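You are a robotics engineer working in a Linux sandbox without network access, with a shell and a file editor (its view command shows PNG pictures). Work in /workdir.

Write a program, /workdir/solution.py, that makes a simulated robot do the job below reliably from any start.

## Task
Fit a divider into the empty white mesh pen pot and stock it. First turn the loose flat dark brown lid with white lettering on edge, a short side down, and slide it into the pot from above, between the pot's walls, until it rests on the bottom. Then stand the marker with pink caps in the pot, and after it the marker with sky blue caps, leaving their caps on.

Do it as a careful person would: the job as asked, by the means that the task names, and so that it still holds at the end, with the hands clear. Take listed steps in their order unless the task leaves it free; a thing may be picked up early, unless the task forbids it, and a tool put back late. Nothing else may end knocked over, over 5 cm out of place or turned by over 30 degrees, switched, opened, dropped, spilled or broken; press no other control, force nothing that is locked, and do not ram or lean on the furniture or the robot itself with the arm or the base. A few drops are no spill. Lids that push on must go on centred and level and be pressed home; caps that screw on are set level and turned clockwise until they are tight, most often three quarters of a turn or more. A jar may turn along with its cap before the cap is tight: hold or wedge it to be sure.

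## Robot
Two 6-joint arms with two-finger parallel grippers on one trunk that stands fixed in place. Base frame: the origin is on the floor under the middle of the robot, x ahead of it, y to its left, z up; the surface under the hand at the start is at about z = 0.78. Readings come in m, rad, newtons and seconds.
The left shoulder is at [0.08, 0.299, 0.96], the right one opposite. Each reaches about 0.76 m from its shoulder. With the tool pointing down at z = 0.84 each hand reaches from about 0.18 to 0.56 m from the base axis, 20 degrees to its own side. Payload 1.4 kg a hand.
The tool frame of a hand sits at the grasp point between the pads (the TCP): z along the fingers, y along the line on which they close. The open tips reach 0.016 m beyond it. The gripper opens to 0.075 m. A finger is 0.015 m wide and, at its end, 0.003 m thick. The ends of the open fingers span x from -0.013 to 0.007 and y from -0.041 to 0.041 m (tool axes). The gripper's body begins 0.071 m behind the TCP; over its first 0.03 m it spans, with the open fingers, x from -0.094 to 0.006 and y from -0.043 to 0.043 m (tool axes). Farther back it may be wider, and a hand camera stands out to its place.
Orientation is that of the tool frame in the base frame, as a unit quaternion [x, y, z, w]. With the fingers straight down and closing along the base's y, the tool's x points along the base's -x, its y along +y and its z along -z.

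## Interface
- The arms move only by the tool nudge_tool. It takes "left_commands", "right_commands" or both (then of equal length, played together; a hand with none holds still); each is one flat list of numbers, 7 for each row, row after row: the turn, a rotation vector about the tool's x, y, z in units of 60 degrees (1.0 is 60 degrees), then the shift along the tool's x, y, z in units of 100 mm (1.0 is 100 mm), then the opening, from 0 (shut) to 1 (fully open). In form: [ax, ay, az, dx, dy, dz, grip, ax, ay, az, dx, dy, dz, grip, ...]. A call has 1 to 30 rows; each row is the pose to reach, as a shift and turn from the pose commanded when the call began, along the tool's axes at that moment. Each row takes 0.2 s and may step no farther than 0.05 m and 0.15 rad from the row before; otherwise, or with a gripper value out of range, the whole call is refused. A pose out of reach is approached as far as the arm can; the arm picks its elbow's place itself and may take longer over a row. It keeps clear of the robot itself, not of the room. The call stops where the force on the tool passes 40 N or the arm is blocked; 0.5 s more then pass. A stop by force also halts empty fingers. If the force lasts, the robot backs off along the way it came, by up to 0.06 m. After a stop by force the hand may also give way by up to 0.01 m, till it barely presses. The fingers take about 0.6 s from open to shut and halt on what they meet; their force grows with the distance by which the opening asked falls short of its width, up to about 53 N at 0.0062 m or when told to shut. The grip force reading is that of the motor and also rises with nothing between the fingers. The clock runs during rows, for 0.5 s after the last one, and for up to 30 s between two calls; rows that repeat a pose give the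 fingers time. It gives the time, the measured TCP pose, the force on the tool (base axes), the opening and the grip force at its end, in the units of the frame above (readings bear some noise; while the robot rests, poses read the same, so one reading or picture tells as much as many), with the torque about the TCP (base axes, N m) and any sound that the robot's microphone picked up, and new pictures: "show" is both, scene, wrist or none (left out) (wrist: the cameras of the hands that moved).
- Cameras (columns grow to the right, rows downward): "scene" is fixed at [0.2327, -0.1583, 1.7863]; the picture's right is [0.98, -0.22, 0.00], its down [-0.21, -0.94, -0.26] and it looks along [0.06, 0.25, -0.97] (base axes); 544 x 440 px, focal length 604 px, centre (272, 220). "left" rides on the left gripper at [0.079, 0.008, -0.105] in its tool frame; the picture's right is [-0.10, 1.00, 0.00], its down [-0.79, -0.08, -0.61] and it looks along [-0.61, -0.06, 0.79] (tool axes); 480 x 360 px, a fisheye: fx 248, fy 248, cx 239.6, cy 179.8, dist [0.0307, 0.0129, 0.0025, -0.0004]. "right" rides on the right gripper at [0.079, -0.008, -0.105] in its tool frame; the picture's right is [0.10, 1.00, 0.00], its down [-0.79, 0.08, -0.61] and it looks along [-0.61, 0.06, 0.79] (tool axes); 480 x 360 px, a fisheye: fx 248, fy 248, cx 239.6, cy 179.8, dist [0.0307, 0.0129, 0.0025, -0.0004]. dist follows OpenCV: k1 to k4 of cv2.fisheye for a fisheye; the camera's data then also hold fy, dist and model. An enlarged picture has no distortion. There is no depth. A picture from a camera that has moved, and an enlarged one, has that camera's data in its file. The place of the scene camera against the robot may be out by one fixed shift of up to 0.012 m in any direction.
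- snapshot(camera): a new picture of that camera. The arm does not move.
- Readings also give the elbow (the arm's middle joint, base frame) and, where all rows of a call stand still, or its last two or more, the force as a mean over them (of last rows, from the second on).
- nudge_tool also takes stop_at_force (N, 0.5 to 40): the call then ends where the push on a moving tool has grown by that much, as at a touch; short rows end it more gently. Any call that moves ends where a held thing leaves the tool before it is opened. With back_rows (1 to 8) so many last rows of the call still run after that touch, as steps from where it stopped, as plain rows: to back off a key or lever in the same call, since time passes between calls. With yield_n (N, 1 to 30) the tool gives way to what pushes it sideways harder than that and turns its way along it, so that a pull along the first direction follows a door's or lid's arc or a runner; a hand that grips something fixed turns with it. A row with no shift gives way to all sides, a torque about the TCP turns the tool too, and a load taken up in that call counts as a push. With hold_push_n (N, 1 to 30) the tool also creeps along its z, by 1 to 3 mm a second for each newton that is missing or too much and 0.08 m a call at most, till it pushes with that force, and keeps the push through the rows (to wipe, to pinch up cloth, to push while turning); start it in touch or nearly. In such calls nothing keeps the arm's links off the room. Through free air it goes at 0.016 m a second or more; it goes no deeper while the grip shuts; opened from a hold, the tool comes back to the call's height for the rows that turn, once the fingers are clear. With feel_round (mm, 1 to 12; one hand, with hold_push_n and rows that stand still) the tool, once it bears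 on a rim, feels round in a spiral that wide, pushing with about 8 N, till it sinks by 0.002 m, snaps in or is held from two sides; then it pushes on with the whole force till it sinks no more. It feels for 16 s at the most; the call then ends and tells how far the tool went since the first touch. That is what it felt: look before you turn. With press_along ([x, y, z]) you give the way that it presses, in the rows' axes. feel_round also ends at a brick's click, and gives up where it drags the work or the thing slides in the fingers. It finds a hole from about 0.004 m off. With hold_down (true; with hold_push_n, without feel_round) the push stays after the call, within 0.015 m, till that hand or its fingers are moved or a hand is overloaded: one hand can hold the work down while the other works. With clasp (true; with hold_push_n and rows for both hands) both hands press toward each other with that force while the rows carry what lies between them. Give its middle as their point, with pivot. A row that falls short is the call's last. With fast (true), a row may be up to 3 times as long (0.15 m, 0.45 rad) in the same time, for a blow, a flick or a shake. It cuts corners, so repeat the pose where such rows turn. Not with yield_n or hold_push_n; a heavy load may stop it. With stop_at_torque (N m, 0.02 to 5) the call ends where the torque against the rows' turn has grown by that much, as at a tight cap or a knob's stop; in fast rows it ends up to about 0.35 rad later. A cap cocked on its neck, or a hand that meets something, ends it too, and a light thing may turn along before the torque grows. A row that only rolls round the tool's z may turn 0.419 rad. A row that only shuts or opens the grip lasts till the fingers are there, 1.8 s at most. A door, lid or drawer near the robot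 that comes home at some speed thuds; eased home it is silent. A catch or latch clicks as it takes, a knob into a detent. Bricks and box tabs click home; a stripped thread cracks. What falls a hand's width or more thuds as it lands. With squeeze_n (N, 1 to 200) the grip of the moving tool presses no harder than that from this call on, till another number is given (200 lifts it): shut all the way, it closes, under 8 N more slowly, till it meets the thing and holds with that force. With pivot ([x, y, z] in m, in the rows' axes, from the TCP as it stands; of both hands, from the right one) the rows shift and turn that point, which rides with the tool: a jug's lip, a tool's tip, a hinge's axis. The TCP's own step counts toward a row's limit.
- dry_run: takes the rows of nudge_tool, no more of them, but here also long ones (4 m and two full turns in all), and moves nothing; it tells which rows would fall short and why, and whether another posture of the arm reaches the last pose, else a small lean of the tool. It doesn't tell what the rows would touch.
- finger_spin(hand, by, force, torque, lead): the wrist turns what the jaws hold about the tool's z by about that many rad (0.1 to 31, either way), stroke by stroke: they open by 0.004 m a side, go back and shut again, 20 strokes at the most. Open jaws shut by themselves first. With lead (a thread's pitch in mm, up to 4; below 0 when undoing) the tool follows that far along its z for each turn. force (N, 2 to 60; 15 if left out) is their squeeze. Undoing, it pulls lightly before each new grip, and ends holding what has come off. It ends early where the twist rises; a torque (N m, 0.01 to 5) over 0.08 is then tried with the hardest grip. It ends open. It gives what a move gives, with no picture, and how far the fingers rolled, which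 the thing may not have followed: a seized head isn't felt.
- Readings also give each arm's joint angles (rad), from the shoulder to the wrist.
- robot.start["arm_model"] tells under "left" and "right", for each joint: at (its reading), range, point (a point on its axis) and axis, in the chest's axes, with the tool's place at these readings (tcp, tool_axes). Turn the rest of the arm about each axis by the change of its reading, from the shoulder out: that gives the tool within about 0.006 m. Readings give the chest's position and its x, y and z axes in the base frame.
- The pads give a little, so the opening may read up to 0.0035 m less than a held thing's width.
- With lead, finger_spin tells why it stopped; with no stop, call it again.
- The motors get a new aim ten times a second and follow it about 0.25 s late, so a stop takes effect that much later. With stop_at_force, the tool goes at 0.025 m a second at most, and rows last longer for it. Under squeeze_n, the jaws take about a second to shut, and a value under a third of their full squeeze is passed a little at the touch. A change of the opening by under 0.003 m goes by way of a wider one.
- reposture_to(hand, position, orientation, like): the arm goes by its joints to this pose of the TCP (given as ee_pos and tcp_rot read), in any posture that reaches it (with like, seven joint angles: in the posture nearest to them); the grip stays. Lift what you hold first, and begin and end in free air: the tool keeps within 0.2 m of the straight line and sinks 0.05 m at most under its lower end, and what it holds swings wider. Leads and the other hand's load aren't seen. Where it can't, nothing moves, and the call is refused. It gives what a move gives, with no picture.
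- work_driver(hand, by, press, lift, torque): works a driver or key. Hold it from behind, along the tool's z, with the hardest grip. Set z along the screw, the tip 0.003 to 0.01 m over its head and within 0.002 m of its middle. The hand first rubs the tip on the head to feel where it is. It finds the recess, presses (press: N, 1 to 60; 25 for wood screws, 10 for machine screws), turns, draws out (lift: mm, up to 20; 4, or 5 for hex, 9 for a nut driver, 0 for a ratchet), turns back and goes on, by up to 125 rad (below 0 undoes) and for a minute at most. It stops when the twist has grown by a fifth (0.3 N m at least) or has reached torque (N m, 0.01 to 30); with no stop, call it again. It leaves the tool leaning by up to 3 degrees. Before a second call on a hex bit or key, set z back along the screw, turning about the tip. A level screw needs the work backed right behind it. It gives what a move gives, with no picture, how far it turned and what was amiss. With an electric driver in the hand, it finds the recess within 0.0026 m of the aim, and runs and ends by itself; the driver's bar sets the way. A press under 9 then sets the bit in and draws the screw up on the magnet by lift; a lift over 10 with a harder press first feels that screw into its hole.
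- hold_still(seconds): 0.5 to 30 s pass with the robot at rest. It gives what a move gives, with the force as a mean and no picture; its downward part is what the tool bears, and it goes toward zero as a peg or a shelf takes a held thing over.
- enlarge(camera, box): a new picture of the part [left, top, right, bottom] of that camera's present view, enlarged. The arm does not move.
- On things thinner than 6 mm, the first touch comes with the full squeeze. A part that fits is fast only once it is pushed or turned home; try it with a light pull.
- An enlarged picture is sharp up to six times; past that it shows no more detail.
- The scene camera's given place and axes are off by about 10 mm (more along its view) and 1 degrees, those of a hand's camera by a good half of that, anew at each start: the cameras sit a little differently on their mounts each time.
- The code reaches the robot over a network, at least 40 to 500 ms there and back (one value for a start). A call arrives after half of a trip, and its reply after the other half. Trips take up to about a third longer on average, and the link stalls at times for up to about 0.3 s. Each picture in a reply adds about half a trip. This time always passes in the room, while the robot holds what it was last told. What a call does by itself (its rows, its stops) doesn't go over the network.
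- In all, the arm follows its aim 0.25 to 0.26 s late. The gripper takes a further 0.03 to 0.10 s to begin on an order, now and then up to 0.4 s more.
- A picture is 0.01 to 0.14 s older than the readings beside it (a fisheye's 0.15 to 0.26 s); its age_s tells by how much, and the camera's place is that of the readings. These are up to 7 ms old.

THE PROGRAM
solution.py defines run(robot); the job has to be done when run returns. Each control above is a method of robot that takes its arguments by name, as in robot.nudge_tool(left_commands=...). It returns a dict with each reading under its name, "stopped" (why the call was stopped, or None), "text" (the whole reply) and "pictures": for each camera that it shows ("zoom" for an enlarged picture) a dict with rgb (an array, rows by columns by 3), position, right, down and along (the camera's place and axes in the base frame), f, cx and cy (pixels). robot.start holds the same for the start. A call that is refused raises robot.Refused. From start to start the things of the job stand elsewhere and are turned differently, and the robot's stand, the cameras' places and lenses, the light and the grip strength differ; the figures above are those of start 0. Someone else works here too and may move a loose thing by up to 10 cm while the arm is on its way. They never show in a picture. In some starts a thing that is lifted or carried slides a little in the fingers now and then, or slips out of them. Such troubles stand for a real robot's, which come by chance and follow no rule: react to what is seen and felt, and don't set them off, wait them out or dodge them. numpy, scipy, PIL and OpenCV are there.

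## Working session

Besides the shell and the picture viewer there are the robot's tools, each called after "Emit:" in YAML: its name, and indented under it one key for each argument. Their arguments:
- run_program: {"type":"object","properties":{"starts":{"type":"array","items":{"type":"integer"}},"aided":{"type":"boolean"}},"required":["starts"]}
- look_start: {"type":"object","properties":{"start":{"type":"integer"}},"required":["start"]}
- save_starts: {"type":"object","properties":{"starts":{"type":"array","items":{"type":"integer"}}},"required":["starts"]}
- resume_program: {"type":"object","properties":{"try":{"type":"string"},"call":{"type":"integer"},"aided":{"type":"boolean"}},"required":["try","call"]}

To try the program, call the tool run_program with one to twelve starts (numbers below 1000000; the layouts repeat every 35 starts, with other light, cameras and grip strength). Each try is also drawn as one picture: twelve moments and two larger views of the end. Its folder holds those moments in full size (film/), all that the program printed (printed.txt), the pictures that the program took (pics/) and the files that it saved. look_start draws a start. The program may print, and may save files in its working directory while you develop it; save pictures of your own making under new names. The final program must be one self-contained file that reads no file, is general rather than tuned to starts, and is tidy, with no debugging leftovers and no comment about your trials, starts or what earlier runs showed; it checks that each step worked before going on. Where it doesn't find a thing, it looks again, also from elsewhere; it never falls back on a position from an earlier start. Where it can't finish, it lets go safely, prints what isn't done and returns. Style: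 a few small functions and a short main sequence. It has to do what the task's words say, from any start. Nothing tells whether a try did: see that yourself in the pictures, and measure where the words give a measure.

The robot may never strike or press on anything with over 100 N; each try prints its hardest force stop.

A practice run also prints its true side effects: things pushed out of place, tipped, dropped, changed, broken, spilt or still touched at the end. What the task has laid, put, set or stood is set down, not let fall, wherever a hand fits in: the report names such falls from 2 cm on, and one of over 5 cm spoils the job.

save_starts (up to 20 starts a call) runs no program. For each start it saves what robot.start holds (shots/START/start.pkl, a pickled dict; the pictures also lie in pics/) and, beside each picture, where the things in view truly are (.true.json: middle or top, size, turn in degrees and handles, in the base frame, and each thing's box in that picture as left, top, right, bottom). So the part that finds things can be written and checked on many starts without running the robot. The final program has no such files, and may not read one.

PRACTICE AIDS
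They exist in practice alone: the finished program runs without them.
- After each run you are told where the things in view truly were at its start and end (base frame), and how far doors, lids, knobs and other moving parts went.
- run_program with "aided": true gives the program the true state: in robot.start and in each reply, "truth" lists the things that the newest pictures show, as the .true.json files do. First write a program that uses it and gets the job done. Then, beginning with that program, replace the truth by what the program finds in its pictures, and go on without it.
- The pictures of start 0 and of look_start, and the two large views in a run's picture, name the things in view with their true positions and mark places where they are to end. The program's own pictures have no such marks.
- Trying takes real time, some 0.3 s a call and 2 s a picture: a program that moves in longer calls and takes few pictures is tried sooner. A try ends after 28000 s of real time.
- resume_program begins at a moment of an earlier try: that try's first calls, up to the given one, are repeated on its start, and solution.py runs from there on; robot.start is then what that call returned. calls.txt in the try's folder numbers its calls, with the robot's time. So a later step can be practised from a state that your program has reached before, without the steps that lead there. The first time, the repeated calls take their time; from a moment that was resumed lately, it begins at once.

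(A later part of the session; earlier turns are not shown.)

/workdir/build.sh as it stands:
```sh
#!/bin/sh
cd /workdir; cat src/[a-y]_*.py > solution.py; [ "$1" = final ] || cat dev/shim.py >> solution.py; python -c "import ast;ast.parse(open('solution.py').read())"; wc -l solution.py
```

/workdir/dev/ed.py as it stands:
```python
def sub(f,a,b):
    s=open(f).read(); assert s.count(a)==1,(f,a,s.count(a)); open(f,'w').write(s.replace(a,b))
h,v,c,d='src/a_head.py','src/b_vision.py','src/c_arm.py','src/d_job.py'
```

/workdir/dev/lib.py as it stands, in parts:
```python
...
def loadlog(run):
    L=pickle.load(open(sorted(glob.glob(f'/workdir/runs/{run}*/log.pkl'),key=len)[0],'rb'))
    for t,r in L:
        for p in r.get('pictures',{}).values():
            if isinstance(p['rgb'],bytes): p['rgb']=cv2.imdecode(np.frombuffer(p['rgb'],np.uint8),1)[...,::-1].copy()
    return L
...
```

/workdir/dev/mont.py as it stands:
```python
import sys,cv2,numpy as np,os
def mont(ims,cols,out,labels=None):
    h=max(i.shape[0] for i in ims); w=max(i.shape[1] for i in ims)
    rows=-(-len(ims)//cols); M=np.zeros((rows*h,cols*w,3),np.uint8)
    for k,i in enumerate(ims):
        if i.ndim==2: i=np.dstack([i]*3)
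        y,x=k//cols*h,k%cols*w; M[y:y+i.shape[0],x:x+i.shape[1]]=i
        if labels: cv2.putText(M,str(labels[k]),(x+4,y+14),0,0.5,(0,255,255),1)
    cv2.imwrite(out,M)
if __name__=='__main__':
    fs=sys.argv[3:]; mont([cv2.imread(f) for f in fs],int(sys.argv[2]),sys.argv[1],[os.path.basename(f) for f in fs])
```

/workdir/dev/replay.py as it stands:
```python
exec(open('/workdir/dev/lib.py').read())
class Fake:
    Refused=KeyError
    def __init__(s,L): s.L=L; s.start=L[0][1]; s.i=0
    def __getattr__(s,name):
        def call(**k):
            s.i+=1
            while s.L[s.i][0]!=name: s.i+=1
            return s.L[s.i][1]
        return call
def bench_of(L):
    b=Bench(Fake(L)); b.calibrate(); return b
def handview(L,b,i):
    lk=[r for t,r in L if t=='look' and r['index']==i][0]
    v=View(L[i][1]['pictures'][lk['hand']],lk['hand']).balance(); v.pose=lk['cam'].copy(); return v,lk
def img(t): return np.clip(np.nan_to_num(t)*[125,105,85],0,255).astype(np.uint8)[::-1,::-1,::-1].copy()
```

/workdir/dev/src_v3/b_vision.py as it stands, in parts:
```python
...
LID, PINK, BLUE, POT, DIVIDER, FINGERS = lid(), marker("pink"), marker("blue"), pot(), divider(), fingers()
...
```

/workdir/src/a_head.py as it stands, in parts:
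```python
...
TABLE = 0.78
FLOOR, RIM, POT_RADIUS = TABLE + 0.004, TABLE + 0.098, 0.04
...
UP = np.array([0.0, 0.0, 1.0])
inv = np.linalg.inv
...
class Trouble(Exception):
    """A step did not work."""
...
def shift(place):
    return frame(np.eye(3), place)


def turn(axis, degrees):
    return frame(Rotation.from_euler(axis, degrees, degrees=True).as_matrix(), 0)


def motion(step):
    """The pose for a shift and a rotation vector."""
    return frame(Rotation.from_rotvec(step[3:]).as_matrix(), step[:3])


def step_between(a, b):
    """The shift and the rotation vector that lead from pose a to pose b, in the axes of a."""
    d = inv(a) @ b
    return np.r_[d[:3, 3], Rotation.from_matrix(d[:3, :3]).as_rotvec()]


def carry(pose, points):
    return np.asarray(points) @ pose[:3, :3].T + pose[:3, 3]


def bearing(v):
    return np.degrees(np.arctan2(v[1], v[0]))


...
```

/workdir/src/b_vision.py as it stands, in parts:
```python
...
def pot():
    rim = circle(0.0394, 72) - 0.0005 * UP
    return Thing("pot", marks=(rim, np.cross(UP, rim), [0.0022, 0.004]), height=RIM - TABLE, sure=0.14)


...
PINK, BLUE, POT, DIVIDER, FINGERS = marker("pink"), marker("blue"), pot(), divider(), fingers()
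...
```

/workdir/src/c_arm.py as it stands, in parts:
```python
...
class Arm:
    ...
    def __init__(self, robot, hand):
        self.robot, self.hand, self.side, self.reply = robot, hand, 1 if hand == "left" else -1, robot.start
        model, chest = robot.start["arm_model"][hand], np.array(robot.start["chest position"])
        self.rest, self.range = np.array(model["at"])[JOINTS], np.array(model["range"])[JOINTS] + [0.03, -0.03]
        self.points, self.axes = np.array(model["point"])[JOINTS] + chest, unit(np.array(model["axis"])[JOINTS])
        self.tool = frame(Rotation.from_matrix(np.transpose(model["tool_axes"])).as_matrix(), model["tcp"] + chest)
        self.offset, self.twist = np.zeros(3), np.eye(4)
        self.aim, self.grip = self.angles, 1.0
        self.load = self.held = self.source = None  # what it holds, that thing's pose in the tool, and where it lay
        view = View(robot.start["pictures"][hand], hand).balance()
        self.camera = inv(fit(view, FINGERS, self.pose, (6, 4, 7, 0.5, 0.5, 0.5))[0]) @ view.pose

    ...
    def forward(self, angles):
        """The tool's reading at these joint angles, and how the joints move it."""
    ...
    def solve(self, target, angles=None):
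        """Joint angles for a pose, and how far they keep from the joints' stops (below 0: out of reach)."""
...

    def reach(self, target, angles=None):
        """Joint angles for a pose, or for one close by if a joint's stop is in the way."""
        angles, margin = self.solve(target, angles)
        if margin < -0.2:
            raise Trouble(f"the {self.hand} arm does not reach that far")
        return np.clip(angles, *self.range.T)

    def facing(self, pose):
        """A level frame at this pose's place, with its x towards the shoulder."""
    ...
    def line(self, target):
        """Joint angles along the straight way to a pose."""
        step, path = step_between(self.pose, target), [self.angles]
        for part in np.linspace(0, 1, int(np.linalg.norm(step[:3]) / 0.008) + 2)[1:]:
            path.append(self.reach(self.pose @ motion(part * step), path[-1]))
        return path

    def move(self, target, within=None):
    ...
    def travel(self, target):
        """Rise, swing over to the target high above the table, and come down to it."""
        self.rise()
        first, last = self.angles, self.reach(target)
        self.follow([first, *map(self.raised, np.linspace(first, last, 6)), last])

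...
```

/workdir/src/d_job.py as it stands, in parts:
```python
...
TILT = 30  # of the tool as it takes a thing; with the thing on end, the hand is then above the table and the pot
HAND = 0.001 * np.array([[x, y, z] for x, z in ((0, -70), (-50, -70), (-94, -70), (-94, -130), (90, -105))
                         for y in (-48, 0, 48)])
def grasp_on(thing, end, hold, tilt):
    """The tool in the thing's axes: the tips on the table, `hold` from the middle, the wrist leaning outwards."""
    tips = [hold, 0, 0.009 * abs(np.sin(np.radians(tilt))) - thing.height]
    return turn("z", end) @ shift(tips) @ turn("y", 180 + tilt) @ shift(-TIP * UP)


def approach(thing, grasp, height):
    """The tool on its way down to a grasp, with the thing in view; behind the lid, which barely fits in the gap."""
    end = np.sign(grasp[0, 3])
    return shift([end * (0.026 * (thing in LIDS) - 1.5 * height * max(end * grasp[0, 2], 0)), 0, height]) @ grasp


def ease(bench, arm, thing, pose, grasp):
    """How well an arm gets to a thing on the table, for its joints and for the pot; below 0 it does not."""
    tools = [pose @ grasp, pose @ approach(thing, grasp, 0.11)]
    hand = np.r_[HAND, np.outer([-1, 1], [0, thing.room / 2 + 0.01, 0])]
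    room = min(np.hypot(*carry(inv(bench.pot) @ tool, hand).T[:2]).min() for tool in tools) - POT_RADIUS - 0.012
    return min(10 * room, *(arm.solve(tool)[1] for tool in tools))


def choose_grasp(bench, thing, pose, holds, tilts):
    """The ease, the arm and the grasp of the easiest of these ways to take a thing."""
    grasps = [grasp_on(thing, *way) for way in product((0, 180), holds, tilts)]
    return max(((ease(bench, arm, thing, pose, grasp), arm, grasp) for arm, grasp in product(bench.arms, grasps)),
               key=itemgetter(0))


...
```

Emit:
run_program:
  starts: [1065,1070,1050,9,13,30]
  aided: true

```text
start 1065: the program ran to its end; ended at 695 s after 272 calls; force stops 0; side effects: none; picture: runs/031_start1065/film.png
truly, at the start (base frame, m): brown ink pad lid middle [0.35, -0.1, 0.786], turned -90.0 degrees; pen pot top [0.37, 0.044, 0.784], turned -55.0 degrees; pink marker middle [0.32, 0.215, 0.787], turned 0.0 degrees; sky blue marker middle [0.41, 0.235, 0.787], turned 0.0 degrees; pink brush tip cap middle [0.32, 0.262, 0.787], turned 0.0 degrees; sky blue brush tip cap middle [0.41, 0.282, 0.787], turned 0.0 degrees; pink fine tip cap middle [0.32, 0.138, 0.787], turned 180.0 degrees; sky blue fine tip cap middle [0.41, 0.158, 0.787], turned 180.0 degrees; dotted embossing plate middle [0.525, -0.475, 0.783], turned -88.0 degrees; pen pot middle [0.37, 0.044, 0.829], turned -55.0 degrees; green card strip middle [0.54, -0.31, 0.78]; dark green fine tip cap middle [0.559, 0.322, 0.787], turned 54.0 degrees; white card panel middle [0.548, -0.195, 0.78]; dark green marker middle [0.622, 0.278, 0.787], turned -126.0 degrees; turtle card strip middle [0.592, 0.125, 0.784]; small white card middle [0.66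, -0.465, 0.78]
truly, at the end (base frame, m): brown ink pad lid middle [0.369, -0.146, 0.786], turned 63.0 degrees; pen pot top [0.37, 0.044, 0.784], turned -55.0 degrees; pink marker middle [0.32, 0.215, 0.787], turned 0.0 degrees; sky blue marker middle [0.41, 0.235, 0.787], turned 0.0 degrees; pink brush tip cap middle [0.32, 0.262, 0.787], turned 0.0 degrees; sky blue brush tip cap middle [0.41, 0.282, 0.787], turned 0.0 degrees; dotted embossing plate middle [0.525, -0.475, 0.783], turned -88.0 degrees; pencil middle [0.3, 0.7, 0.784], turned -90.0 degrees; stamp scrubber middle [0.525, 0.54, 0.786], turned -88.0 degrees; pink fine tip cap middle [0.32, 0.138, 0.787], turned 180.0 degrees; pencil middle [0.35, 0.7, 0.784], turned -90.0 degrees; spray button middle [0.53, 0.675, 0.892], slid to -0.0 (shut 0.0, open 0.006); sky blue fine tip cap middle [0.41, 0.158, 0.787], turned 180.0 degrees; dark green fine tip cap middle [0.559, 0.322, 0.787], turned 54.0 degrees; green card strip middle [0.54, -0.31, 0.78]; stamp cleaner spray middle [0.53, 0.675, 0.83], turned -90.0 degrees
truly, parts that move: spray button slides from 0 (shut) to 6 (open) mm: -0 at the start, -0 to -0 on the way, -0 at the end
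the lid slipped out of the fingers
the lid was not found
the lid was not found
the lid was not found
the lid was not found
the lid was not found
the lid was not found
the lid was not found
the lid was not found
200+ 30- 200- 30- 200- 30- 200- 30- 200- 30-

start 1070: the program ran to its end; ended at 792 s after 263 calls; force stops 0; side effects: none; picture: runs/031_start1070/film.png
truly, at the start (base frame, m): brown ink pad lid middle [0.45, -0.2, 0.786], turned -90.0 degrees; pen pot top [0.508, -0.046, 0.784], turned -59.0 degrees; pink marker middle [0.42, 0.115, 0.787], turned 0.0 degrees; sky blue marker middle [0.51, 0.135, 0.787], turned 0.0 degrees; pink brush tip cap middle [0.42, 0.162, 0.787], turned 0.0 degrees; pink fine tip cap middle [0.42, 0.038, 0.787], turned 180.0 degrees; sky blue brush tip cap middle [0.51, 0.182, 0.787], turned 0.0 degrees; sky blue fine tip cap middle [0.51, 0.058, 0.787], turned 180.0 degrees; pen pot middle [0.508, -0.046, 0.829], turned -59.0 degrees; dark green fine tip cap middle [0.659, 0.222, 0.787], turned 54.0 degrees; dotted embossing plate middle [0.625, -0.575, 0.783], turned -88.0 degrees; green card strip middle [0.64, -0.41, 0.78]
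truly, at the end (base frame, m): brown ink pad lid middle [0.455, -0.213, 0.786], turned -90.0 degrees; pen pot top [0.508, -0.046, 0.784], turned -59.0 degrees; pink marker middle [0.42, 0.115, 0.787], turned 0.0 degrees; sky blue marker middle [0.51, 0.135, 0.787], turned 0.0 degrees; pencil middle [0.4, 0.6, 0.784], turned -90.0 degrees; pencil middle [0.45, 0.6, 0.784], turned -90.0 degrees; spray button middle [0.63, 0.575, 0.892], slid to -0.0 (shut 0.0, open 0.006); pink brush tip cap middle [0.42, 0.162, 0.787], turned 0.0 degrees; green card strip middle [0.64, -0.41, 0.78]; stamp scrubber middle [0.625, 0.44, 0.786], turned -88.0 degrees; sky blue brush tip cap middle [0.51, 0.182, 0.787], turned 0.0 degrees; stamp cleaner spray middle [0.63, 0.575, 0.83], turned -90.0 degrees; dotted embossing plate middle [0.625, -0.575, 0.783], turned -88.0 degrees
truly, parts that move: spray button slides from 0 (shut) to 6 (open) mm: -0 at the start, -0 to -0 on the way, -0 at the end; square punch ram slides from 0 (shut) to 8 (open) mm: -0 at the start, -0 to -0 on the way, -0 at the end; square punch lever turns from 0 (shut) to 20 (open) degrees: -0 at the start, -0 to -0 on the way, -0 at the end
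the lid slipped out of the fingers
the lid slipped out of the fingers
200+ 30- 200+ 30+ 200+ 30+ 200+ 30+ 200- 30+

start 1050: the program ran to its end; ended at 665 s after 273 calls; force stops 0; side effects: none; picture: runs/031_start1050/film.png
truly, at the start (base frame, m): brown ink pad lid middle [0.4, -0.1, 0.786], turned -90.0 degrees; pen pot top [0.421, 0.044, 0.784], turned 61.0 degrees; pink marker middle [0.37, 0.215, 0.787], turned 0.0 degrees; sky blue marker middle [0.46, 0.235, 0.787], turned 0.0 degrees; pink fine tip cap middle [0.37, 0.138, 0.787], turned 180.0 degrees; pink brush tip cap middle [0.37, 0.262, 0.787], turned 0.0 degrees; pen pot middle [0.421, 0.044, 0.829], turned 61.0 degrees; sky blue fine tip cap middle [0.46, 0.158, 0.787], turned 180.0 degrees; sky blue brush tip cap middle [0.46, 0.282, 0.787], turned 0.0 degrees; dotted embossing plate middle [0.575, -0.475, 0.783], turned -88.0 degrees; green card strip middle [0.59, -0.31, 0.78]; dark green fine tip cap middle [0.609, 0.322, 0.787], turned 54.0 degrees; turtle card strip middle [0.642, 0.125, 0.784]; white card panel middle [0.598, -0.195, 0.78]; grid paper pad middle [0.646, 0.092, 0.782], turned -92.0 degrees; light green marker middle [0.626, 0.004, 0.79], turned 157.0 degrees
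truly, at the end (base frame, m): brown ink pad lid middle [0.387, -0.148, 0.786], turned -14.0 degrees; pen pot top [0.421, 0.044, 0.784], turned 61.0 degrees; pink marker middle [0.37, 0.215, 0.787], turned 0.0 degrees; sky blue marker middle [0.46, 0.235, 0.787], turned 0.0 degrees; pink brush tip cap middle [0.37, 0.262, 0.787], turned 0.0 degrees; pencil middle [0.35, 0.7, 0.784], turned -90.0 degrees; sky blue brush tip cap middle [0.46, 0.282, 0.787], turned 0.0 degrees; pencil middle [0.4, 0.7, 0.784], turned -90.0 degrees; dotted embossing plate middle [0.575, -0.475, 0.783], turned -88.0 degrees; spray button middle [0.58, 0.675, 0.892], slid to -0.0 (shut 0.0, open 0.006); stamp scrubber middle [0.575, 0.54, 0.786], turned -88.0 degrees; pink fine tip cap middle [0.37, 0.138, 0.787], turned 180.0 degrees; stamp cleaner spray middle [0.58, 0.675, 0.83], turned -90.0 degrees; green card strip middle [0.59, -0.31, 0.78]; sky blue fine tip cap middle [0.46, 0.158, 0.787], turned 180.0 degrees
truly, parts that move: spray button slides from 0 (shut) to 6 (open) mm: -0 at the start, -0 to -0 on the way, -0 at the end; square punch ram slides from 0 (shut) to 8 (open) mm: -0 at the start, -0 to -0 on the way, -0 at the end
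the lid slipped out of the fingers
the lid was not found
the lid was not found
the lid was not found
the lid was not found
the lid was not found
the lid was not found
30+ 200+ 30+ 200- 30- 200- 30- 200- 30- 200-

start 9: the program ran to its end; ended at 944 s after 264 calls; force stops 0; side effects: none; picture: runs/031_start9/film.png
truly, at the start (base frame, m): brown ink pad lid middle [0.45, -0.15, 0.786], turned -90.0 degrees; pen pot top [0.47, -0.017, 0.784], turned 1.0 degrees; pink marker middle [0.42, 0.165, 0.787], turned 0.0 degrees; sky blue marker middle [0.51, 0.185, 0.787], turned 0.0 degrees; pink brush tip cap middle [0.42, 0.212, 0.787], turned 0.0 degrees; pink fine tip cap middle [0.42, 0.088, 0.787], turned 180.0 degrees; pen pot middle [0.47, -0.017, 0.829], turned 1.0 degrees; sky blue fine tip cap middle [0.51, 0.108, 0.787], turned 180.0 degrees; sky blue brush tip cap middle [0.51, 0.232, 0.787], turned 0.0 degrees; dotted embossing plate middle [0.625, -0.525, 0.783], turned -88.0 degrees; green card strip middle [0.64, -0.36, 0.78]; dark green fine tip cap middle [0.659, 0.272, 0.787], turned 54.0 degrees; turtle card strip middle [0.692, 0.075, 0.784]
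truly, at the end (base frame, m): brown ink pad lid middle [0.448, -0.145, 0.786], turned -91.0 degrees; pen pot top [0.47, -0.017, 0.784], turned 1.0 degrees; pink marker middle [0.42, 0.165, 0.787], turned 0.0 degrees; sky blue marker middle [0.51, 0.185, 0.787], turned 0.0 degrees; pencil middle [0.4, 0.65, 0.784], turned -90.0 degrees; pencil middle [0.45, 0.65, 0.784], turned -90.0 degrees; pink brush tip cap middle [0.42, 0.212, 0.787], turned 0.0 degrees; sky blue brush tip cap middle [0.51, 0.232, 0.787], turned 0.0 degrees; spray button middle [0.63, 0.625, 0.892], slid to -0.0 (shut 0.0, open 0.006); stamp scrubber middle [0.625, 0.49, 0.786], turned -88.0 degrees
truly, parts that move: spray button slides from 0 (shut) to 6 (open) mm: -0 at the start, -0 to -0 on the way, -0 at the end; square punch lever turns from 0 (shut) to 20 (open) degrees: -0 at the start, -0 to -0 on the way, -0 at the end; square punch ram slides from 0 (shut) to 8 (open) mm: -0 at the start, -0 to -0 on the way, -0 at the end
the lid slipped out of the fingers
200+ 30+ 200+ 30+ 200+ 30+ 200+ 30+ 200- 30+

start 13: the program ran to its end; ended at 682 s after 268 calls; force stops 0; side effects: none; picture: runs/031_start13/film.png
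truly, at the start (base frame, m): brown ink pad lid middle [0.35, -0.15, 0.786], turned -90.0 degrees; pen pot top [0.371, -0.015, 0.784], turned 22.0 degrees; pink marker middle [0.32, 0.165, 0.787], turned 0.0 degrees; sky blue marker middle [0.41, 0.185, 0.787], turned 0.0 degrees; pen pot middle [0.371, -0.015, 0.829], turned 22.0 degrees; pink brush tip cap middle [0.32, 0.212, 0.787], turned 0.0 degrees; pink fine tip cap middle [0.32, 0.088, 0.787], turned 180.0 degrees; sky blue fine tip cap middle [0.41, 0.108, 0.787], turned 180.0 degrees; sky blue brush tip cap middle [0.41, 0.232, 0.787], turned 0.0 degrees; white card panel middle [0.548, -0.245, 0.78]; light green marker middle [0.576, -0.046, 0.79], turned 157.0 degrees; dark green fine tip cap middle [0.559, 0.272, 0.787], turned 54.0 degrees; grid paper pad middle [0.596, 0.042, 0.782], turned -92.0 degrees; turtle card strip middle [0.592, 0.075, 0.784]; green card strip middle [0.54, -0.36, 0.78]; dark green marker middle [0.622, 0.228, 0.787], turned -126.0 degrees
truly, at the end (base frame, m): brown ink pad lid middle [0.278, -0.188, 0.786], turned 171.0 degrees; pen pot top [0.371, -0.015, 0.784], turned 22.0 degrees; pink marker middle [0.32, 0.165, 0.787], turned 0.0 degrees; sky blue marker middle [0.41, 0.185, 0.787], turned 0.0 degrees; pencil middle [0.3, 0.65, 0.784], turned -90.0 degrees; spray button middle [0.53, 0.625, 0.892], slid to -0.0 (shut 0.0, open 0.006); pencil middle [0.35, 0.65, 0.784], turned -90.0 degrees; stamp scrubber middle [0.525, 0.49, 0.786], turned -88.0 degrees; pink brush tip cap middle [0.32, 0.212, 0.787], turned 0.0 degrees; sky blue brush tip cap middle [0.41, 0.232, 0.787], turned 0.0 degrees; stamp cleaner spray middle [0.53, 0.625, 0.83], turned -90.0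 degrees; green card strip middle [0.54, -0.36, 0.78]; dotted embossing plate middle [0.525, -0.525, 0.783], turned -88.0 degrees; white card panel middle [0.548, -0.245, 0.78]; dark green fine tip cap middle [0.559, 0.272, 0.787], turned 54.0 degrees; flower stamp middle [0.65, 0.475, 0.789], turned -100.0 degrees
truly, parts that move: spray button slides from 0 (shut) to 6 (open) mm: -0 at the start, -0 to -0 on the way, -0 at the end
the lid slipped out of the fingers
the lid was not found
the lid was not found
the lid was not found
the lid was not found
the lid was not found
the lid was not found
the lid was not found
the lid was not found
the lid was not found
200- 30- 200- 30- 200- 30- 200- 30- 200- 30-

start 30: the program ran to its end; ended at 846 s after 271 calls; force stops 0; side effects: none; picture: runs/031_start30/film.png
truly, at the start (base frame, m): brown ink pad lid middle [0.4, -0.15, 0.786], turned -90.0 degrees; pen pot top [0.424, -0.011, 0.784], turned 38.0 degrees; pink marker middle [0.37, 0.165, 0.787], turned 0.0 degrees; sky blue marker middle [0.46, 0.185, 0.787], turned 0.0 degrees; pink brush tip cap middle [0.37, 0.212, 0.787], turned 0.0 degrees; pink fine tip cap middle [0.37, 0.088, 0.787], turned 180.0 degrees; pen pot middle [0.424, -0.011, 0.829], turned 38.0 degrees; sky blue fine tip cap middle [0.46, 0.108, 0.787], turned 180.0 degrees; sky blue brush tip cap middle [0.46, 0.232, 0.787], turned 0.0 degrees; dotted embossing plate middle [0.575, -0.525, 0.783], turned -88.0 degrees; green card strip middle [0.59, -0.36, 0.78]; dark green fine tip cap middle [0.609, 0.272, 0.787], turned 54.0 degrees; turtle card strip middle [0.642, 0.075, 0.784]; white card panel middle [0.598, -0.245, 0.78]; grid paper pad middle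 [0.646, 0.042, 0.782], turned -92.0 degrees; dark green marker middle [0.671, 0.228, 0.787], turned -126.0 degrees
truly, at the end (base frame, m): brown ink pad lid middle [0.393, -0.153, 0.786], turned -88.0 degrees; pen pot top [0.424, -0.011, 0.784], turned 38.0 degrees; pink marker middle [0.37, 0.165, 0.787], turned 0.0 degrees; sky blue marker middle [0.46, 0.185, 0.787], turned 0.0 degrees; pencil middle [0.35, 0.65, 0.784], turned -90.0 degrees; pencil middle [0.4, 0.65, 0.784], turned -90.0 degrees; pink brush tip cap middle [0.37, 0.212, 0.787], turned 0.0 degrees; sky blue brush tip cap middle [0.46, 0.232, 0.787], turned 0.0 degrees; spray button middle [0.58, 0.625, 0.892], slid to -0.0 (shut 0.0, open 0.006); dotted embossing plate middle [0.575, -0.525, 0.783], turned -88.0 degrees; green card strip middle [0.59, -0.36, 0.78]; stamp scrubber middle [0.575, 0.49, 0.786], turned -88.0 degrees; stamp cleaner spray middle [0.58, 0.625, 0.83], turned -90.0 degrees; white card panel middle [0.598, -0.245, 0.78]
truly, parts that move: spray button slides from 0 (shut) to 6 (open) mm: -0 at the start, -0 to -0 on the way, -0 at the end; square punch ram slides from 0 (shut) to 8 (open) mm: -0 at the start, -0 to -0 on the way, -0 at the end
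the lid slipped out of the fingers
the lid slipped out of the fingers
30+ 200- 30+ 200- 30+ 200+ 30+ 200+ 30+ 200+
```

```bash
cd /workdir; cat > dev/mkresume.py <<'E'
# mkresume.py RUN: append to solution.py a hook that lets the whole program start from a resumed moment of RUN
exec(open('/workdir/dev/lib.py').read())
import subprocess; subprocess.run('./build.sh',shell=True)
D={}
for run in sys.argv[1:]:
    s=pickle.load(open(f'runs/{run}/log.pkl','rb'))[0][1]; D[tuple(np.round(s['pictures']['scene']['position'],4).tolist())]={k:s[k] for k in ('arm_model','chest position')}
open('solution.py','a').write(f'''
_D={D!r}
_run0=_run
def _run(robot):
    key=tuple(np.round(robot.snapshot(camera='scene')['pictures']['scene']['position'],4).tolist())
    robot.start={{**robot.start,**_D[key],'pictures':{{h:robot.snapshot(camera=h)['pictures'][h] for h in ('left','right')}}}}
    _run0(robot)
_stock = stock
def stock(bench, thing): return thing is LID and _stock(bench, thing)
''')
E
python dev/mkresume.py 031_start1065 031_start1050 031_start13; for s in 1065 1050 13; do echo $s; grep -m1 -A12 '!!' runs/031_start$s/dbg.txt | grep -E '!!|TRUE brown|look' | cut -c1-130 | head -4; n=$(grep -m1 '!!' runs/031_start$s/dbg.txt | awk '{print $2}'); sed -n "$n,$((n+8))p" runs/031_start$s/calls.txt | tr '\n' ';'; echo; done
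```

```text
927 solution.py
1065
   !! 60 stopped in row 8 (right hand): the held thing left the tool; the commanded pose is now the measured one
  look #137 call 73 right True [438] corr [-4.5  6.7 -6.6] [-1.6 -3.6  1. ] tcp [ 315.4 -144.3 1040.4] gap 0.075
      TRUE brown ink pad lid [0.369, -0.146, 0.786] yaw 63.0 tilt 180 [0.78, 0.791]
60 159.7 s nudge_tool;61 166.4 s nudge_tool;62 173.1 s nudge_tool;63 174.4 s nudge_tool;64 176.3 s nudge_tool;65 176.5 s snapshot;66 180.4 s enlarge;67 181.0 s enlarge;68 181.4 s enlarge;
1050
   !! 114 heard: thud
   !! 114 stopped in row 9 (right hand): the held thing left the tool; the commanded pose is now the measured one
  look #249 call 126 right True [401] corr [-2.3 15.2 -1.4] [ 1.4 -4.5  2.9] tcp [ 316.4 -134.8 1048.8] gap 0.0752
      TRUE brown ink pad lid [0.387, -0.148, 0.786] yaw -14.0 tilt 180 [0.78, 0.791]
114 298.4 s nudge_tool;115 305.0 s nudge_tool;116 310.4 s nudge_tool;117 311.9 s nudge_tool;118 312.0 s snapshot;119 315.7 s enlarge;120 316.2 s enlarge;121 316.6 s enlarge;122 317.1 s enlarge;
13
   !! 31 stopped in row 7 (right hand): the held thing left the tool; the commanded pose is now the measured one
  look #77 call 43 right True [368] corr [-2.  -4.6  1.5] [-0.3  3.6 -1.8] tcp [ 317.1 -156.5 1051.4] gap 0.0751
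      TRUE brown ink pad lid [0.278, -0.188, 0.786] yaw 171.0 tilt 180 [0.78, 0.791]
31 82.2 s nudge_tool;32 89.0 s nudge_tool;33 95.6 s nudge_tool;34 97.5 s nudge_tool;35 97.8 s snapshot;36 101.9 s enlarge;37 102.9 s enlarge;38 104.0 s enlarge;39 104.6 s enlarge;
```

Emit:
resume_program:
  try: "031_start13"
  call: 35
  aided: true

```text
start 13: the program ran to its end; ended at 1296 s after 427 calls; force stops 0; side effects: none; picture: runs/032_start13/film.png
truly, at the start (base frame, m): brown ink pad lid middle [0.35, -0.15, 0.786], turned -90.0 degrees; pen pot top [0.371, -0.015, 0.784], turned 22.0 degrees; pink marker middle [0.32, 0.165, 0.787], turned 0.0 degrees; sky blue marker middle [0.41, 0.185, 0.787], turned 0.0 degrees; pen pot middle [0.371, -0.015, 0.829], turned 22.0 degrees; pink brush tip cap middle [0.32, 0.212, 0.787], turned 0.0 degrees; pink fine tip cap middle [0.32, 0.088, 0.787], turned 180.0 degrees; sky blue fine tip cap middle [0.41, 0.108, 0.787], turned 180.0 degrees; sky blue brush tip cap middle [0.41, 0.232, 0.787], turned 0.0 degrees; white card panel middle [0.548, -0.245, 0.78]; light green marker middle [0.576, -0.046, 0.79], turned 157.0 degrees; dark green fine tip cap middle [0.559, 0.272, 0.787], turned 54.0 degrees; grid paper pad middle [0.596, 0.042, 0.782], turned -92.0 degrees; turtle card strip middle [0.592, 0.075, 0.784]; green card strip middle [0.54, -0.36, 0.78]; dark green marker middle [0.622, 0.228, 0.787], turned -126.0 degrees
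truly, at the end (base frame, m): brown ink pad lid middle [0.288, -0.204, 0.786], turned 172.0 degrees; pen pot top [0.371, -0.015, 0.784], turned 22.0 degrees; pink marker middle [0.32, 0.165, 0.787], turned 0.0 degrees; sky blue marker middle [0.41, 0.185, 0.787], turned 0.0 degrees; pink brush tip cap middle [0.32, 0.212, 0.787], turned 0.0 degrees; sky blue brush tip cap middle [0.41, 0.232, 0.787], turned 0.0 degrees; green card strip middle [0.54, -0.36, 0.78]; dotted embossing plate middle [0.525, -0.525, 0.783], turned -88.0 degrees; white card panel middle [0.548, -0.245, 0.78]; dark green fine tip cap middle [0.559, 0.272, 0.787], turned 54.0 degrees
truly, parts that move: spray button slides from 0 (shut) to 6 (open) mm: -0 at the start, -0 to -0 on the way, -0 at the end
the lid was not found
the lid was not found
the left hand was held up on its way
the lid is not to be seen in the pot
the lid was not found
the left hand was held up on its way
the lid is not to be seen in the pot
the lid was not found
the left hand was held up on its way
the lid is not to be seen in the pot
the lid was not found
the left hand was held up on its way
the lid is not to be seen in the pot
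the lid was not found
the left hand was held up on its way
the lid is not to be seen in the pot
the lid was not found
the left hand was held up on its way
the lid is not to be seen in the pot
the lid was not found
the left hand was held up on its way
the lid is not to be seen in the pot
the lid was not found
the left hand was held up on its way
the lid is not to be seen in the pot
not in the pot: lid, pink marker, blue marker
```

Emit:
resume_program:
  try: "031_start1050"
  call: 118
  aided: true

```text
start 1050: the program ran to its end; ended at 474 s after 80 calls; force stops 0; side effects: none; picture: runs/033_start1050/film.png
truly, at the start (base frame, m): brown ink pad lid middle [0.4, -0.1, 0.786], turned -90.0 degrees; pen pot top [0.421, 0.044, 0.784], turned 61.0 degrees; pink marker middle [0.37, 0.215, 0.787], turned 0.0 degrees; sky blue marker middle [0.46, 0.235, 0.787], turned 0.0 degrees; pink fine tip cap middle [0.37, 0.138, 0.787], turned 180.0 degrees; pink brush tip cap middle [0.37, 0.262, 0.787], turned 0.0 degrees; pen pot middle [0.421, 0.044, 0.829], turned 61.0 degrees; sky blue fine tip cap middle [0.46, 0.158, 0.787], turned 180.0 degrees; sky blue brush tip cap middle [0.46, 0.282, 0.787], turned 0.0 degrees; dotted embossing plate middle [0.575, -0.475, 0.783], turned -88.0 degrees; green card strip middle [0.59, -0.31, 0.78]; dark green fine tip cap middle [0.609, 0.322, 0.787], turned 54.0 degrees; turtle card strip middle [0.642, 0.125, 0.784]; white card panel middle [0.598, -0.195, 0.78]; grid paper pad middle [0.646, 0.092, 0.782], turned -92.0 degrees; light green marker middle [0.626, 0.004, 0.79], turned 157.0 degrees
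truly, at the end (base frame, m): brown ink pad lid middle [0.493, -0.13, 0.786], turned 15.0 degrees; pen pot top [0.421, 0.044, 0.784], turned 61.0 degrees; pink marker middle [0.37, 0.215, 0.787], turned 0.0 degrees; sky blue marker middle [0.46, 0.235, 0.787], turned 0.0 degrees; white card panel middle [0.6, -0.195, 0.78]; pen pot middle [0.421, 0.044, 0.829], turned 61.0 degrees; green card strip middle [0.59, -0.31, 0.78]; light green marker middle [0.626, 0.004, 0.79], turned 157.0 degrees; pink fine tip cap middle [0.37, 0.138, 0.787], turned 180.0 degrees; sky blue fine tip cap middle [0.46, 0.158, 0.787], turned 180.0 degrees; grid paper pad middle [0.646, 0.092, 0.782], turned -92.0 degrees; turtle card strip middle [0.642, 0.125, 0.784]; dotted embossing plate middle [0.575, -0.475, 0.783], turned -88.0 degrees; square punch lever middle [0.804, -0.2, 0.833], turned to -0.0 degrees (shut 0.0, open 20.0); square punch middle [0.805, -0.2, 0.803], turned -90.0 degrees; pink brush tip cap middle [0.37, 0.262, 0.787], turned 0.0 degrees
truly, parts that move: spray button slides from 0 (shut) to 6 (open) mm: -0 at the start, -0 to -0 on the way, -0 at the end; square punch lever turns from 0 (shut) to 20 (open) degrees: -0 at the start, -0 to -0 on the way, -0 at the end; square punch ram slides from 0 (shut) to 8 (open) mm: -0 at the start, -0 to -0 on the way, -0 at the end
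the lid was not found
the lid was not found
the fingers did not get down round the lid
the left arm does not reach that far
the left arm does not reach that far
the left arm does not reach that far
the left arm does not reach that far
the left arm does not reach that far
the left arm does not reach that far
the left arm does not reach that far
the left arm does not reach that far
the left arm does not reach that far
the left arm does not reach that far
the left arm does not reach that far
the left arm does not reach that far
the left arm does not reach that far
the left arm does not reach that far
the left arm does not reach that far
the left arm does not reach that far
not in the pot: lid, pink marker, blue marker
```

Emit:
resume_program:
  try: "031_start1065"
  call: 65
  aided: true

```text
start 1065: the program ran to its end; ended at 966 s after 309 calls; force stops 0; side effects: none; picture: runs/034_start1065/film.png
truly, at the start (base frame, m): brown ink pad lid middle [0.35, -0.1, 0.786], turned -90.0 degrees; pen pot top [0.37, 0.044, 0.784], turned -55.0 degrees; pink marker middle [0.32, 0.215, 0.787], turned 0.0 degrees; sky blue marker middle [0.41, 0.235, 0.787], turned 0.0 degrees; pink brush tip cap middle [0.32, 0.262, 0.787], turned 0.0 degrees; sky blue brush tip cap middle [0.41, 0.282, 0.787], turned 0.0 degrees; pink fine tip cap middle [0.32, 0.138, 0.787], turned 180.0 degrees; sky blue fine tip cap middle [0.41, 0.158, 0.787], turned 180.0 degrees; dotted embossing plate middle [0.525, -0.475, 0.783], turned -88.0 degrees; pen pot middle [0.37, 0.044, 0.829], turned -55.0 degrees; green card strip middle [0.54, -0.31, 0.78]; dark green fine tip cap middle [0.559, 0.322, 0.787], turned 54.0 degrees; white card panel middle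 [0.548, -0.195, 0.78]; dark green marker middle [0.622, 0.278, 0.787], turned -126.0 degrees; turtle card strip middle [0.592, 0.125, 0.784]; small white card middle [0.66, -0.465, 0.78]
truly, at the end (base frame, m): brown ink pad lid middle [0.367, 0.04, 0.831], turned -139.0 degrees; pen pot top [0.369, 0.044, 0.784], turned -56.0 degrees; pink marker middle [0.32, 0.215, 0.787], turned 0.0 degrees; sky blue marker middle [0.41, 0.235, 0.787], turned 0.0 degrees; pink brush tip cap middle [0.32, 0.262, 0.787], turned 0.0 degrees; sky blue brush tip cap middle [0.41, 0.282, 0.787], turned 0.0 degrees; dotted embossing plate middle [0.525, -0.475, 0.783], turned -88.0 degrees; pink fine tip cap middle [0.32, 0.138, 0.787], turned 180.0 degrees; sky blue fine tip cap middle [0.41, 0.158, 0.787], turned 180.0 degrees; dark green fine tip cap middle [0.559, 0.322, 0.787], turned 54.0 degrees; green card strip middle [0.54, -0.31, 0.78]
truly, parts that move: spray button slides from 0 (shut) to 6 (open) mm: -0 at the start, -0 to -0 on the way, -0 at the end; square punch lever turns from 0 (shut) to 20 (open) degrees: -0 at the start, -0 to -0 on the way, -0 at the end; square punch ram slides from 0 (shut) to 8 (open) mm: -0 at the start, -0 to -0 on the way, -0 at the end
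the lid was not found
the lid was not found
the lid slipped out of the fingers
the lid is not to be seen in the pot
the lid was not found
the lid slipped out of the fingers
the lid is not to be seen in the pot
the lid was not found
the lid slipped out of the fingers
the lid is not to be seen in the pot
the lid was not found
not in the pot: pink marker, blue marker
```

```bash
cd /workdir; f(){ sed 's/ \+/ /g; s/\[ /[/g; s/\[[0-9, ]*\] corr/c/; s/ gap.*//; s/brown ink pad //' runs/$1/dbg.txt | grep -v "fit lid #[0-9]* 0\.[0-3]" | grep -v "TRUE [ps]" ; }; f 032_start13 | sed -n '/== pick_up/,/== TROUBLE/p' | head -16 | cut -c1-130; echo; f 033_start1050 | sed -n '/== pick_up/,/does not reach/p' | head -34 | cut -c1-130
```

```text
== pick_up lid call 65
 !! 69 left hand out of reach, approached as far as the arm can: row 22 (row 22: the arm would meet the other arm; short by 0.017 
 LAG left [-0.6 12.9 1.5 -1.1 1. -1.1]
 look #118 call 70 left True c [9.7 6.3 1.1] [4.7 -1.5 1.5] tcp [211.1 -216.7 960.9]
 fit lid #118 0.41/0.41 moved [1.2 -0.4 0. 0. 0. 0.8] at [269.2 -228.4 785.7]
 !! 71 left hand out of reach, approached as far as the arm can: row 6 (row 6: the arm would meet the other arm; short by 0.009 m 
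 LAG left [5.7 12.7 23.1 -37.8 2.9 3.5]
 !! 72 left hand out of reach, approached as far as the arm can: row 3 (row 3: the arm would meet the other arm; short by 0.009 m 
 LAG left [5.6 13.2 18.6 -32.2 2.9 3.7]
 !! 73 left hand out of reach, approached as far as the arm can: row 3 (row 3: the arm would meet the other arm; short by 0.01 m a
 LAG left [5.4 13.3 12.7 -25.6 3. 4.7]
 move left t=261.7 calls 3 left [6.3 1.7 72.3] [-2.2 -0.1 -1. ] F [0.4, -2.2, 1.1]
== TROUBLE in pick_up the left hand was held up on its way
== pick_up lid call 114
 !! 118 left hand out of reach, approached as far as the arm can: row 21 (row 21: the arm would meet the other arm; short by 0.01 
 LAG left [2.2 12. 2. -2.5 2.9 0.2]

== pick_up lid call 66
 LAG left [0.2 0.2 2.5 -1.5 0.1 0.1]
 look #119 call 71 left True c [0.4 0. -2.7] [0. 2.5 -0. ] tcp [421.5 -158.2 897. ]
 fit lid #119 0.48/0.48 moved [-1.8 -0. 0. 0. 0. -0.7] at [485.4 -145.2 785.7]
 LAG left [-1.1 0.6 3.8 -3.8 -0.8 -1. ]
 move left t=460.1 calls 1 left [-0.6 -1.1 3. ] [-0.1 -0. 0. ] F [-1.1, 0.7, 2.1]
 look #124 call 73 left True c [-0.3 -0.2 -0.5] [-0. 0. 0.1] tcp [417.5 -158.6 845.9]
 fit lid #124 0.55/0.55 moved [0.1 -0.6 0. 0. 0. -0.2] at [485.5 -145.7 785.7]
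 LAG left [-1.2 0.9 -2.6 2.2 0.7 -0.9]
 move left t=465.6 calls 3 left [0.3 -1.8 4.7] [-0.3 0.1 -0. ] F [2.9, -5.7, -1.0]
 look #133 call 77 left True c [0.6 1.3 -1.2] [0.2 -0. -0.1] tcp [419.6 -158.2 809.9]
 fit lid #133 0.43/0.43 moved [0.1 0.3 0. 0. 0. 0.3] at [485.6 -145.3 785.7]
 LAG left [-0.5 2.9 -5.1 3.6 -0.8 -0.2]
 move left t=472.2 calls 1 left [0.2 0.7 3.8] [-0.4 0.2 -0.1] F [-6.4, 10.0, 1.7]
 LAG left [0.1 2.2 -2.3 1.6 -0.7 0.3]
 move left t=473.4 calls 1 left [0.7 -1.3 2.8] [-0.4 0.4 -0.2] F [1.9, -2.8, 0.2]
 look #140 call 80 left True c [-0.1 0.6 0. ] [0. -0.1 0.2] tcp [444.9 -153.7 798.6]
 TRUE lid [0.493, -0.13, 0.786] yaw 15.0 tilt 180 [0.78, 0.792]
 fit lid #140 0.50/0.50 moved [7.6 1.4 0. 0. 0. 4.8] at [492.8 -142.6 785.7]
== TROUBLE in pick_up the fingers did not get down round the lid
== TROUBLE in fetch the fingers did not get down round the lid
== stands_in_pot lid call 80
== TROUBLE in stands_in_pot the left arm does not reach that far
```

```bash
cd /workdir; cat > dev/cover.py <<'E'
exec(open('/workdir/dev/replay.py').read())
L=loadlog('031_start1050'); b=bench_of(L); b.pot=shift([0.42,0.04,RIM])
np.set_printoptions(precision=2)
if len(sys.argv)>1:
    print(b.arms[1].range.T)
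    for x,y,yaw in ((0.485,-0.145,10),(0.269,-0.228,171),(0.4,-0.15,-90),(0.35,-0.2,-90),(0.45,-0.1,-90)):
        pose=shift([x,y,TABLE+.0057])@turn('z',yaw)
        for arm,end in product(b.arms,(0,180)):
            g=grasp_on(LID,end,LID.hold,TILT); e=ease(b,arm,LID,pose,g)
            if e>-0.5: print(x,y,yaw,arm.hand,end,round(e,2),arm.solve(pose@g)[0],'up',round(arm.solve(shift(0.1*UP)@pose@g)[1],2),'hand x',carry(pose@approach(LID,g,0.1),HAND)[:,0].min().round(2))
    for x,y in ((0.32,0.115),(0.51,0.235),(0.32,0.215)):
        pose=shift([x,y,TABLE+.0067])@turn('z',90); m,arm,g=choose_grasp(b,PINK,pose,[PINK.hold],[TILT]); print('marker',x,y,arm.hand,round(m,2),arm.solve(pose@g)[0])
E
python dev/cover.py 1
```

```text
[[-2.55 -1.51  0.06 -1.51  0.06 -2.03]
 [ 2.99  2.03  3.02  1.51  3.08  2.03]]
0.269 -0.228 171 right 0 -0.04 [ 1.12 -0.11  3.06  0.03  2.07 -1.91] up 0.12 hand x 0.05
0.269 -0.228 171 right 180 -0.07 [0.12 0.81 1.67 1.17 1.43 0.25] up 0.03 hand x 0.3
0.269 -0.228 171 left 0 0.17 [ 1.48  1.11  1.04  0.85  2.08 -1.86] up 0.17 hand x 0.05
0.4 -0.15 -90 right 0 0.5 [-0.04  0.6   2.03  0.54  1.05  1.53] up 0.5 hand x 0.35
0.4 -0.15 -90 right 180 -0.32 [ 0.74  1.09  1.09  1.33  1.95 -0.75] up -0.12 hand x 0.35
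0.4 -0.15 -90 left 180 -0.32 [0.7  0.83 1.61 0.35 1.18 2.34] up -0.31 hand x 0.35
0.35 -0.2 -90 right 0 0.46 [-0.21  0.51  2.2   0.56  1.06  1.32] up 0.56 hand x 0.3
0.35 -0.2 -90 right 180 -0.18 [ 0.74  0.83  1.61  1.07  1.95 -0.76] up 0.13 hand x 0.3
0.35 -0.2 -90 left 180 -0.47 [0.86 0.82 1.64 0.27 1.24 2.5 ] up -0.47 hand x 0.3
0.45 -0.1 -90 right 0 0.35 [0.09 0.73 1.79 0.57 1.05 1.68] up 0.35 hand x 0.4
0.45 -0.1 -90 left 180 -0.33 [0.55 0.88 1.51 0.46 1.13 2.18] up -0.15 hand x 0.4
marker 0.32 0.115 left 0.35 [0.09 0.38 2.42 0.29 1.05 1.68]
marker 0.51 0.235 left 0.17 [-0.21  1.    1.26  1.    1.06  1.33]
marker 0.32 0.215 left 0.5 [-0.29  0.45  2.3   0.55  1.07  1.24]
```

```bash
cd /workdir; cat > /tmp/t.py <<'E'
exec(open('/workdir/dev/replay.py').read())
L=loadlog('033_start1050'); np.set_printoptions(precision=2)
class B: pass
L0=loadlog('031_start1050'); b=bench_of(L0)
ft=[r for t,r in L if t=='fit' and r['index']==119][0]; b.pot=[r for t,r in L if t=='fit' and r['thing']=='pot'][0]['pose']; pose=ft['prior']
print(pose[:3,3],bearing(pose[:3,0]),b.pot[:3,3])
for arm,end,tilt in product(b.arms,(0,180),(-25,0,15,30)):
    g=grasp_on(LID,end,LID.hold,tilt); e=ease(b,arm,LID,pose,g)
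    if e>-0.3: print(arm.hand,end,tilt,round(e,2),arm.solve(pose@g)[0],'up',[round(arm.solve(shift(h*UP)@pose@g)[1],2) for h in (0.03,0.06,0.1)],arm.solve(pose@approach(LID,g,0.11))[0][2].round(2))
E
python /tmp/t.py
```

```text
[ 0.49 -0.14  0.79] 11.03522892062079 [0.42 0.03 0.88]
right 0 -25 0.82 [0.35 0.74 1.56 0.4  1.64 0.14] up [np.float64(1.01), np.float64(0.91), np.float64(0.77)] 1.6
```

```bash
cd /workdir; python - <<'E'
import pickle,glob,numpy as np
out=[]
for run in sorted(glob.glob('runs/0[23][0-9]*_start*')):
    try: L=pickle.load(open(run+'/log.pkl','rb'))
    except Exception: continue
    a=[min(r['left_joint angles'][3],r['right_joint angles'][3]) for t,r in L if t=='nudge_tool']
    out.append((min(a),run[5:]))
print(sorted(out)[:10])
E
```

```text
[(0.518, '033_start1050'), (0.653, '022_start26'), (0.71, '030_start1064'), (0.766, '022_start25'), (0.866, '024_start29'), (0.881, '030_start1070'), (0.906, '032_start13'), (0.984, '030_start1068'), (1.033, '020_start22'), (1.065, '020_start23')]
```

```bash
cd /workdir; cat > /tmp/t.py <<'E'
exec(open('/workdir/dev/replay.py').read())
np.set_printoptions(precision=3)
L0=loadlog('031_start1050'); b=bench_of(L0); a=b.arms[1]
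print([(e,np.linalg.svd(a.forward(np.array([0.3,1.0,e,0.9,1.57,0]))[1])[1].min().round(3).item()) for e in (0.1,0.2,0.3,0.4,0.5,0.6,0.7,0.9,1.2,1.6)])
L=loadlog('033_start1050'); print([r['left_joint angles'] for t,r in L if t=='nudge_tool'][-4:])
L=loadlog('030_start1064'); print(sorted([(r['left_joint angles'][3],r['left_ee_pos']) for t,r in L if t=='nudge_tool'])[:3])
E
python /tmp/t.py
```

```text
[(0.1, 0.01), (0.2, 0.003), (0.3, 0.004), (0.4, 0.011), (0.5, 0.017), (0.6, 0.023), (0.7, 0.029), (0.9, 0.04), (1.2, 0.056), (1.6, 0.076)]
[[1.087, 1.208, 0.0, 0.819, 0.958, 2.053, -1.981], [1.089, 1.21, 0.0, 0.785, 0.983, 2.053, -1.983], [1.042, 1.246, 0.0, 0.728, 0.972, 2.046, -2.032], [1.044, 1.271, 0.0, 0.71, 0.965, 2.047, -2.03]]
[(0.71, [0.532, -0.0729, 1.0808]), (0.71, [0.5322, -0.0729, 1.0801]), (0.712, [0.5322, -0.0729, 1.08])]
```

```bash
cd /workdir; python - <<'E'
exec(open('dev/ed.py').read())
sub(c,'''    def reach(self, target, angles=None):
        """Joint angles for a pose, or for one close by if a joint's stop is in the way."""
        angles, margin = self.solve(target, angles)
        if margin < -0.2:
            raise Trouble(f"the {self.hand} arm does not reach that far")
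        return np.clip(angles, *self.range.T)

''','')
sub(c,'''        """Joint angles along the straight way to a pose."""
        step, path = step_between(self.pose, target), [self.angles]
        for part in np.linspace(0, 1, int(np.linalg.norm(step[:3]) / 0.008) + 2)[1:]:
            path.append(self.reach(self.pose @ motion(part * step), path[-1]))
        return path
''','''        """Joint angles along the straight way to a pose, as far as the arm gets near it."""
        step, path = step_between(self.pose, target), [self.angles]
        for part in np.linspace(0, 1, int(np.linalg.norm(step[:3]) / 0.008) + 2)[1:]:
            angles, margin = self.solve(self.pose @ motion(part * step), path[-1])
            if margin < -0.2:
                break
            path.append(np.clip(angles, *self.range.T))
        return path
''')
sub(c,'''        first, last = self.angles, self.reach(target)
''','''        last, margin = self.solve(target)
        if margin < -0.2:
            raise Trouble(f"the {self.hand} arm does not reach that far")
        first, last = self.angles, np.clip(last, *self.range.T)
''')
sub(c,'''        self.points, self.axes =''','''        self.range[2, 0] = 0.65  # with a straighter elbow the arm is too clumsy
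        self.points, self.axes =''')
sub(d,'''    """How well an arm gets to a thing on the table, for its joints and for the pot; below 0 it does not."""
    tools = [pose @ grasp, pose @ approach(thing, grasp, 0.11)]
    hand = np.r_[HAND, np.outer([-1, 1], [0, thing.room / 2 + 0.01, 0])]
    room = min(np.hypot(*carry(inv(bench.pot) @ tool, hand).T[:2]).min() for tool in tools) - POT_RADIUS - 0.012
    return min(10 * room, *(arm.solve(tool)[1] for tool in tools))
''','''    """How well an arm gets to a thing and lifts it, for its joints, the pot and the trunk; below 0 it does not."""
    tools = [pose @ grasp, pose @ approach(thing, grasp, 0.11), pose @ shift(0.1 * UP) @ grasp]
    hand = np.vstack([carry(tool, np.r_[HAND, np.outer([-1, 1], [0, thing.room / 2 + 0.01, 0])]) for tool in tools])
    room = min(np.hypot(*(hand - bench.pot[:3, 3]).T[:2]).min() - POT_RADIUS - 0.012, hand[:, 0].min() - 0.14)
    return min(10 * room, *(arm.solve(tool)[1] for tool in tools))
''')
E
cat > dev/cover.py <<'E'
exec(open('/workdir/dev/replay.py').read())
L=loadlog('031_start1050'); b=bench_of(L); b.pot=shift([0.42,0.0,RIM]); th=LID
print('rows x, columns y -0.36..-0.08; per cell yaw 0,30..150: D direct, t turn round, . none')
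for x in np.arange(0.27,0.6,0.05):
    row=''
    for y in np.arange(-0.36,-0.07,0.07):
        for yaw in range(0,180,30):
            pose=shift([x,y,TABLE+th.height])@turn('z',yaw)
            m=choose_grasp(b,th,pose,[th.hold],[TILT])[0]
            row+='D' if m>0 else 't' if choose_grasp(b,th,pose,[th.hold],[-25,0,15,35])[0]>0 else '.'
        row+=' '
    print(round(x,2),row,flush=True)
E
python dev/cover.py
```

```text
rows x, columns y -0.36..-0.08; per cell yaw 0,30..150: D direct, t turn round, . none
0.27 tDDDDt ttDDDt ttDDDD t.tDDD ..tDDD 
0.32 ttDDDt ttDDDt ttDDDt tttDDt tt.DDt 
0.37 tDDDDt ttDDDt ttDDDD DttDDD Dt.DDt 
0.42 ttDDDt ttDDDt ttDDDt tttDtD ...DD. 
0.47 ttDDDt ttDDDt ttDDtt tttDtD ...D.. 
0.52 ttDDDt ttDtDt ttDDtt tttD.. .ttD.. 
0.57 ttD.Dt ttD.Dt ttD.Dt ...... ...... 
```

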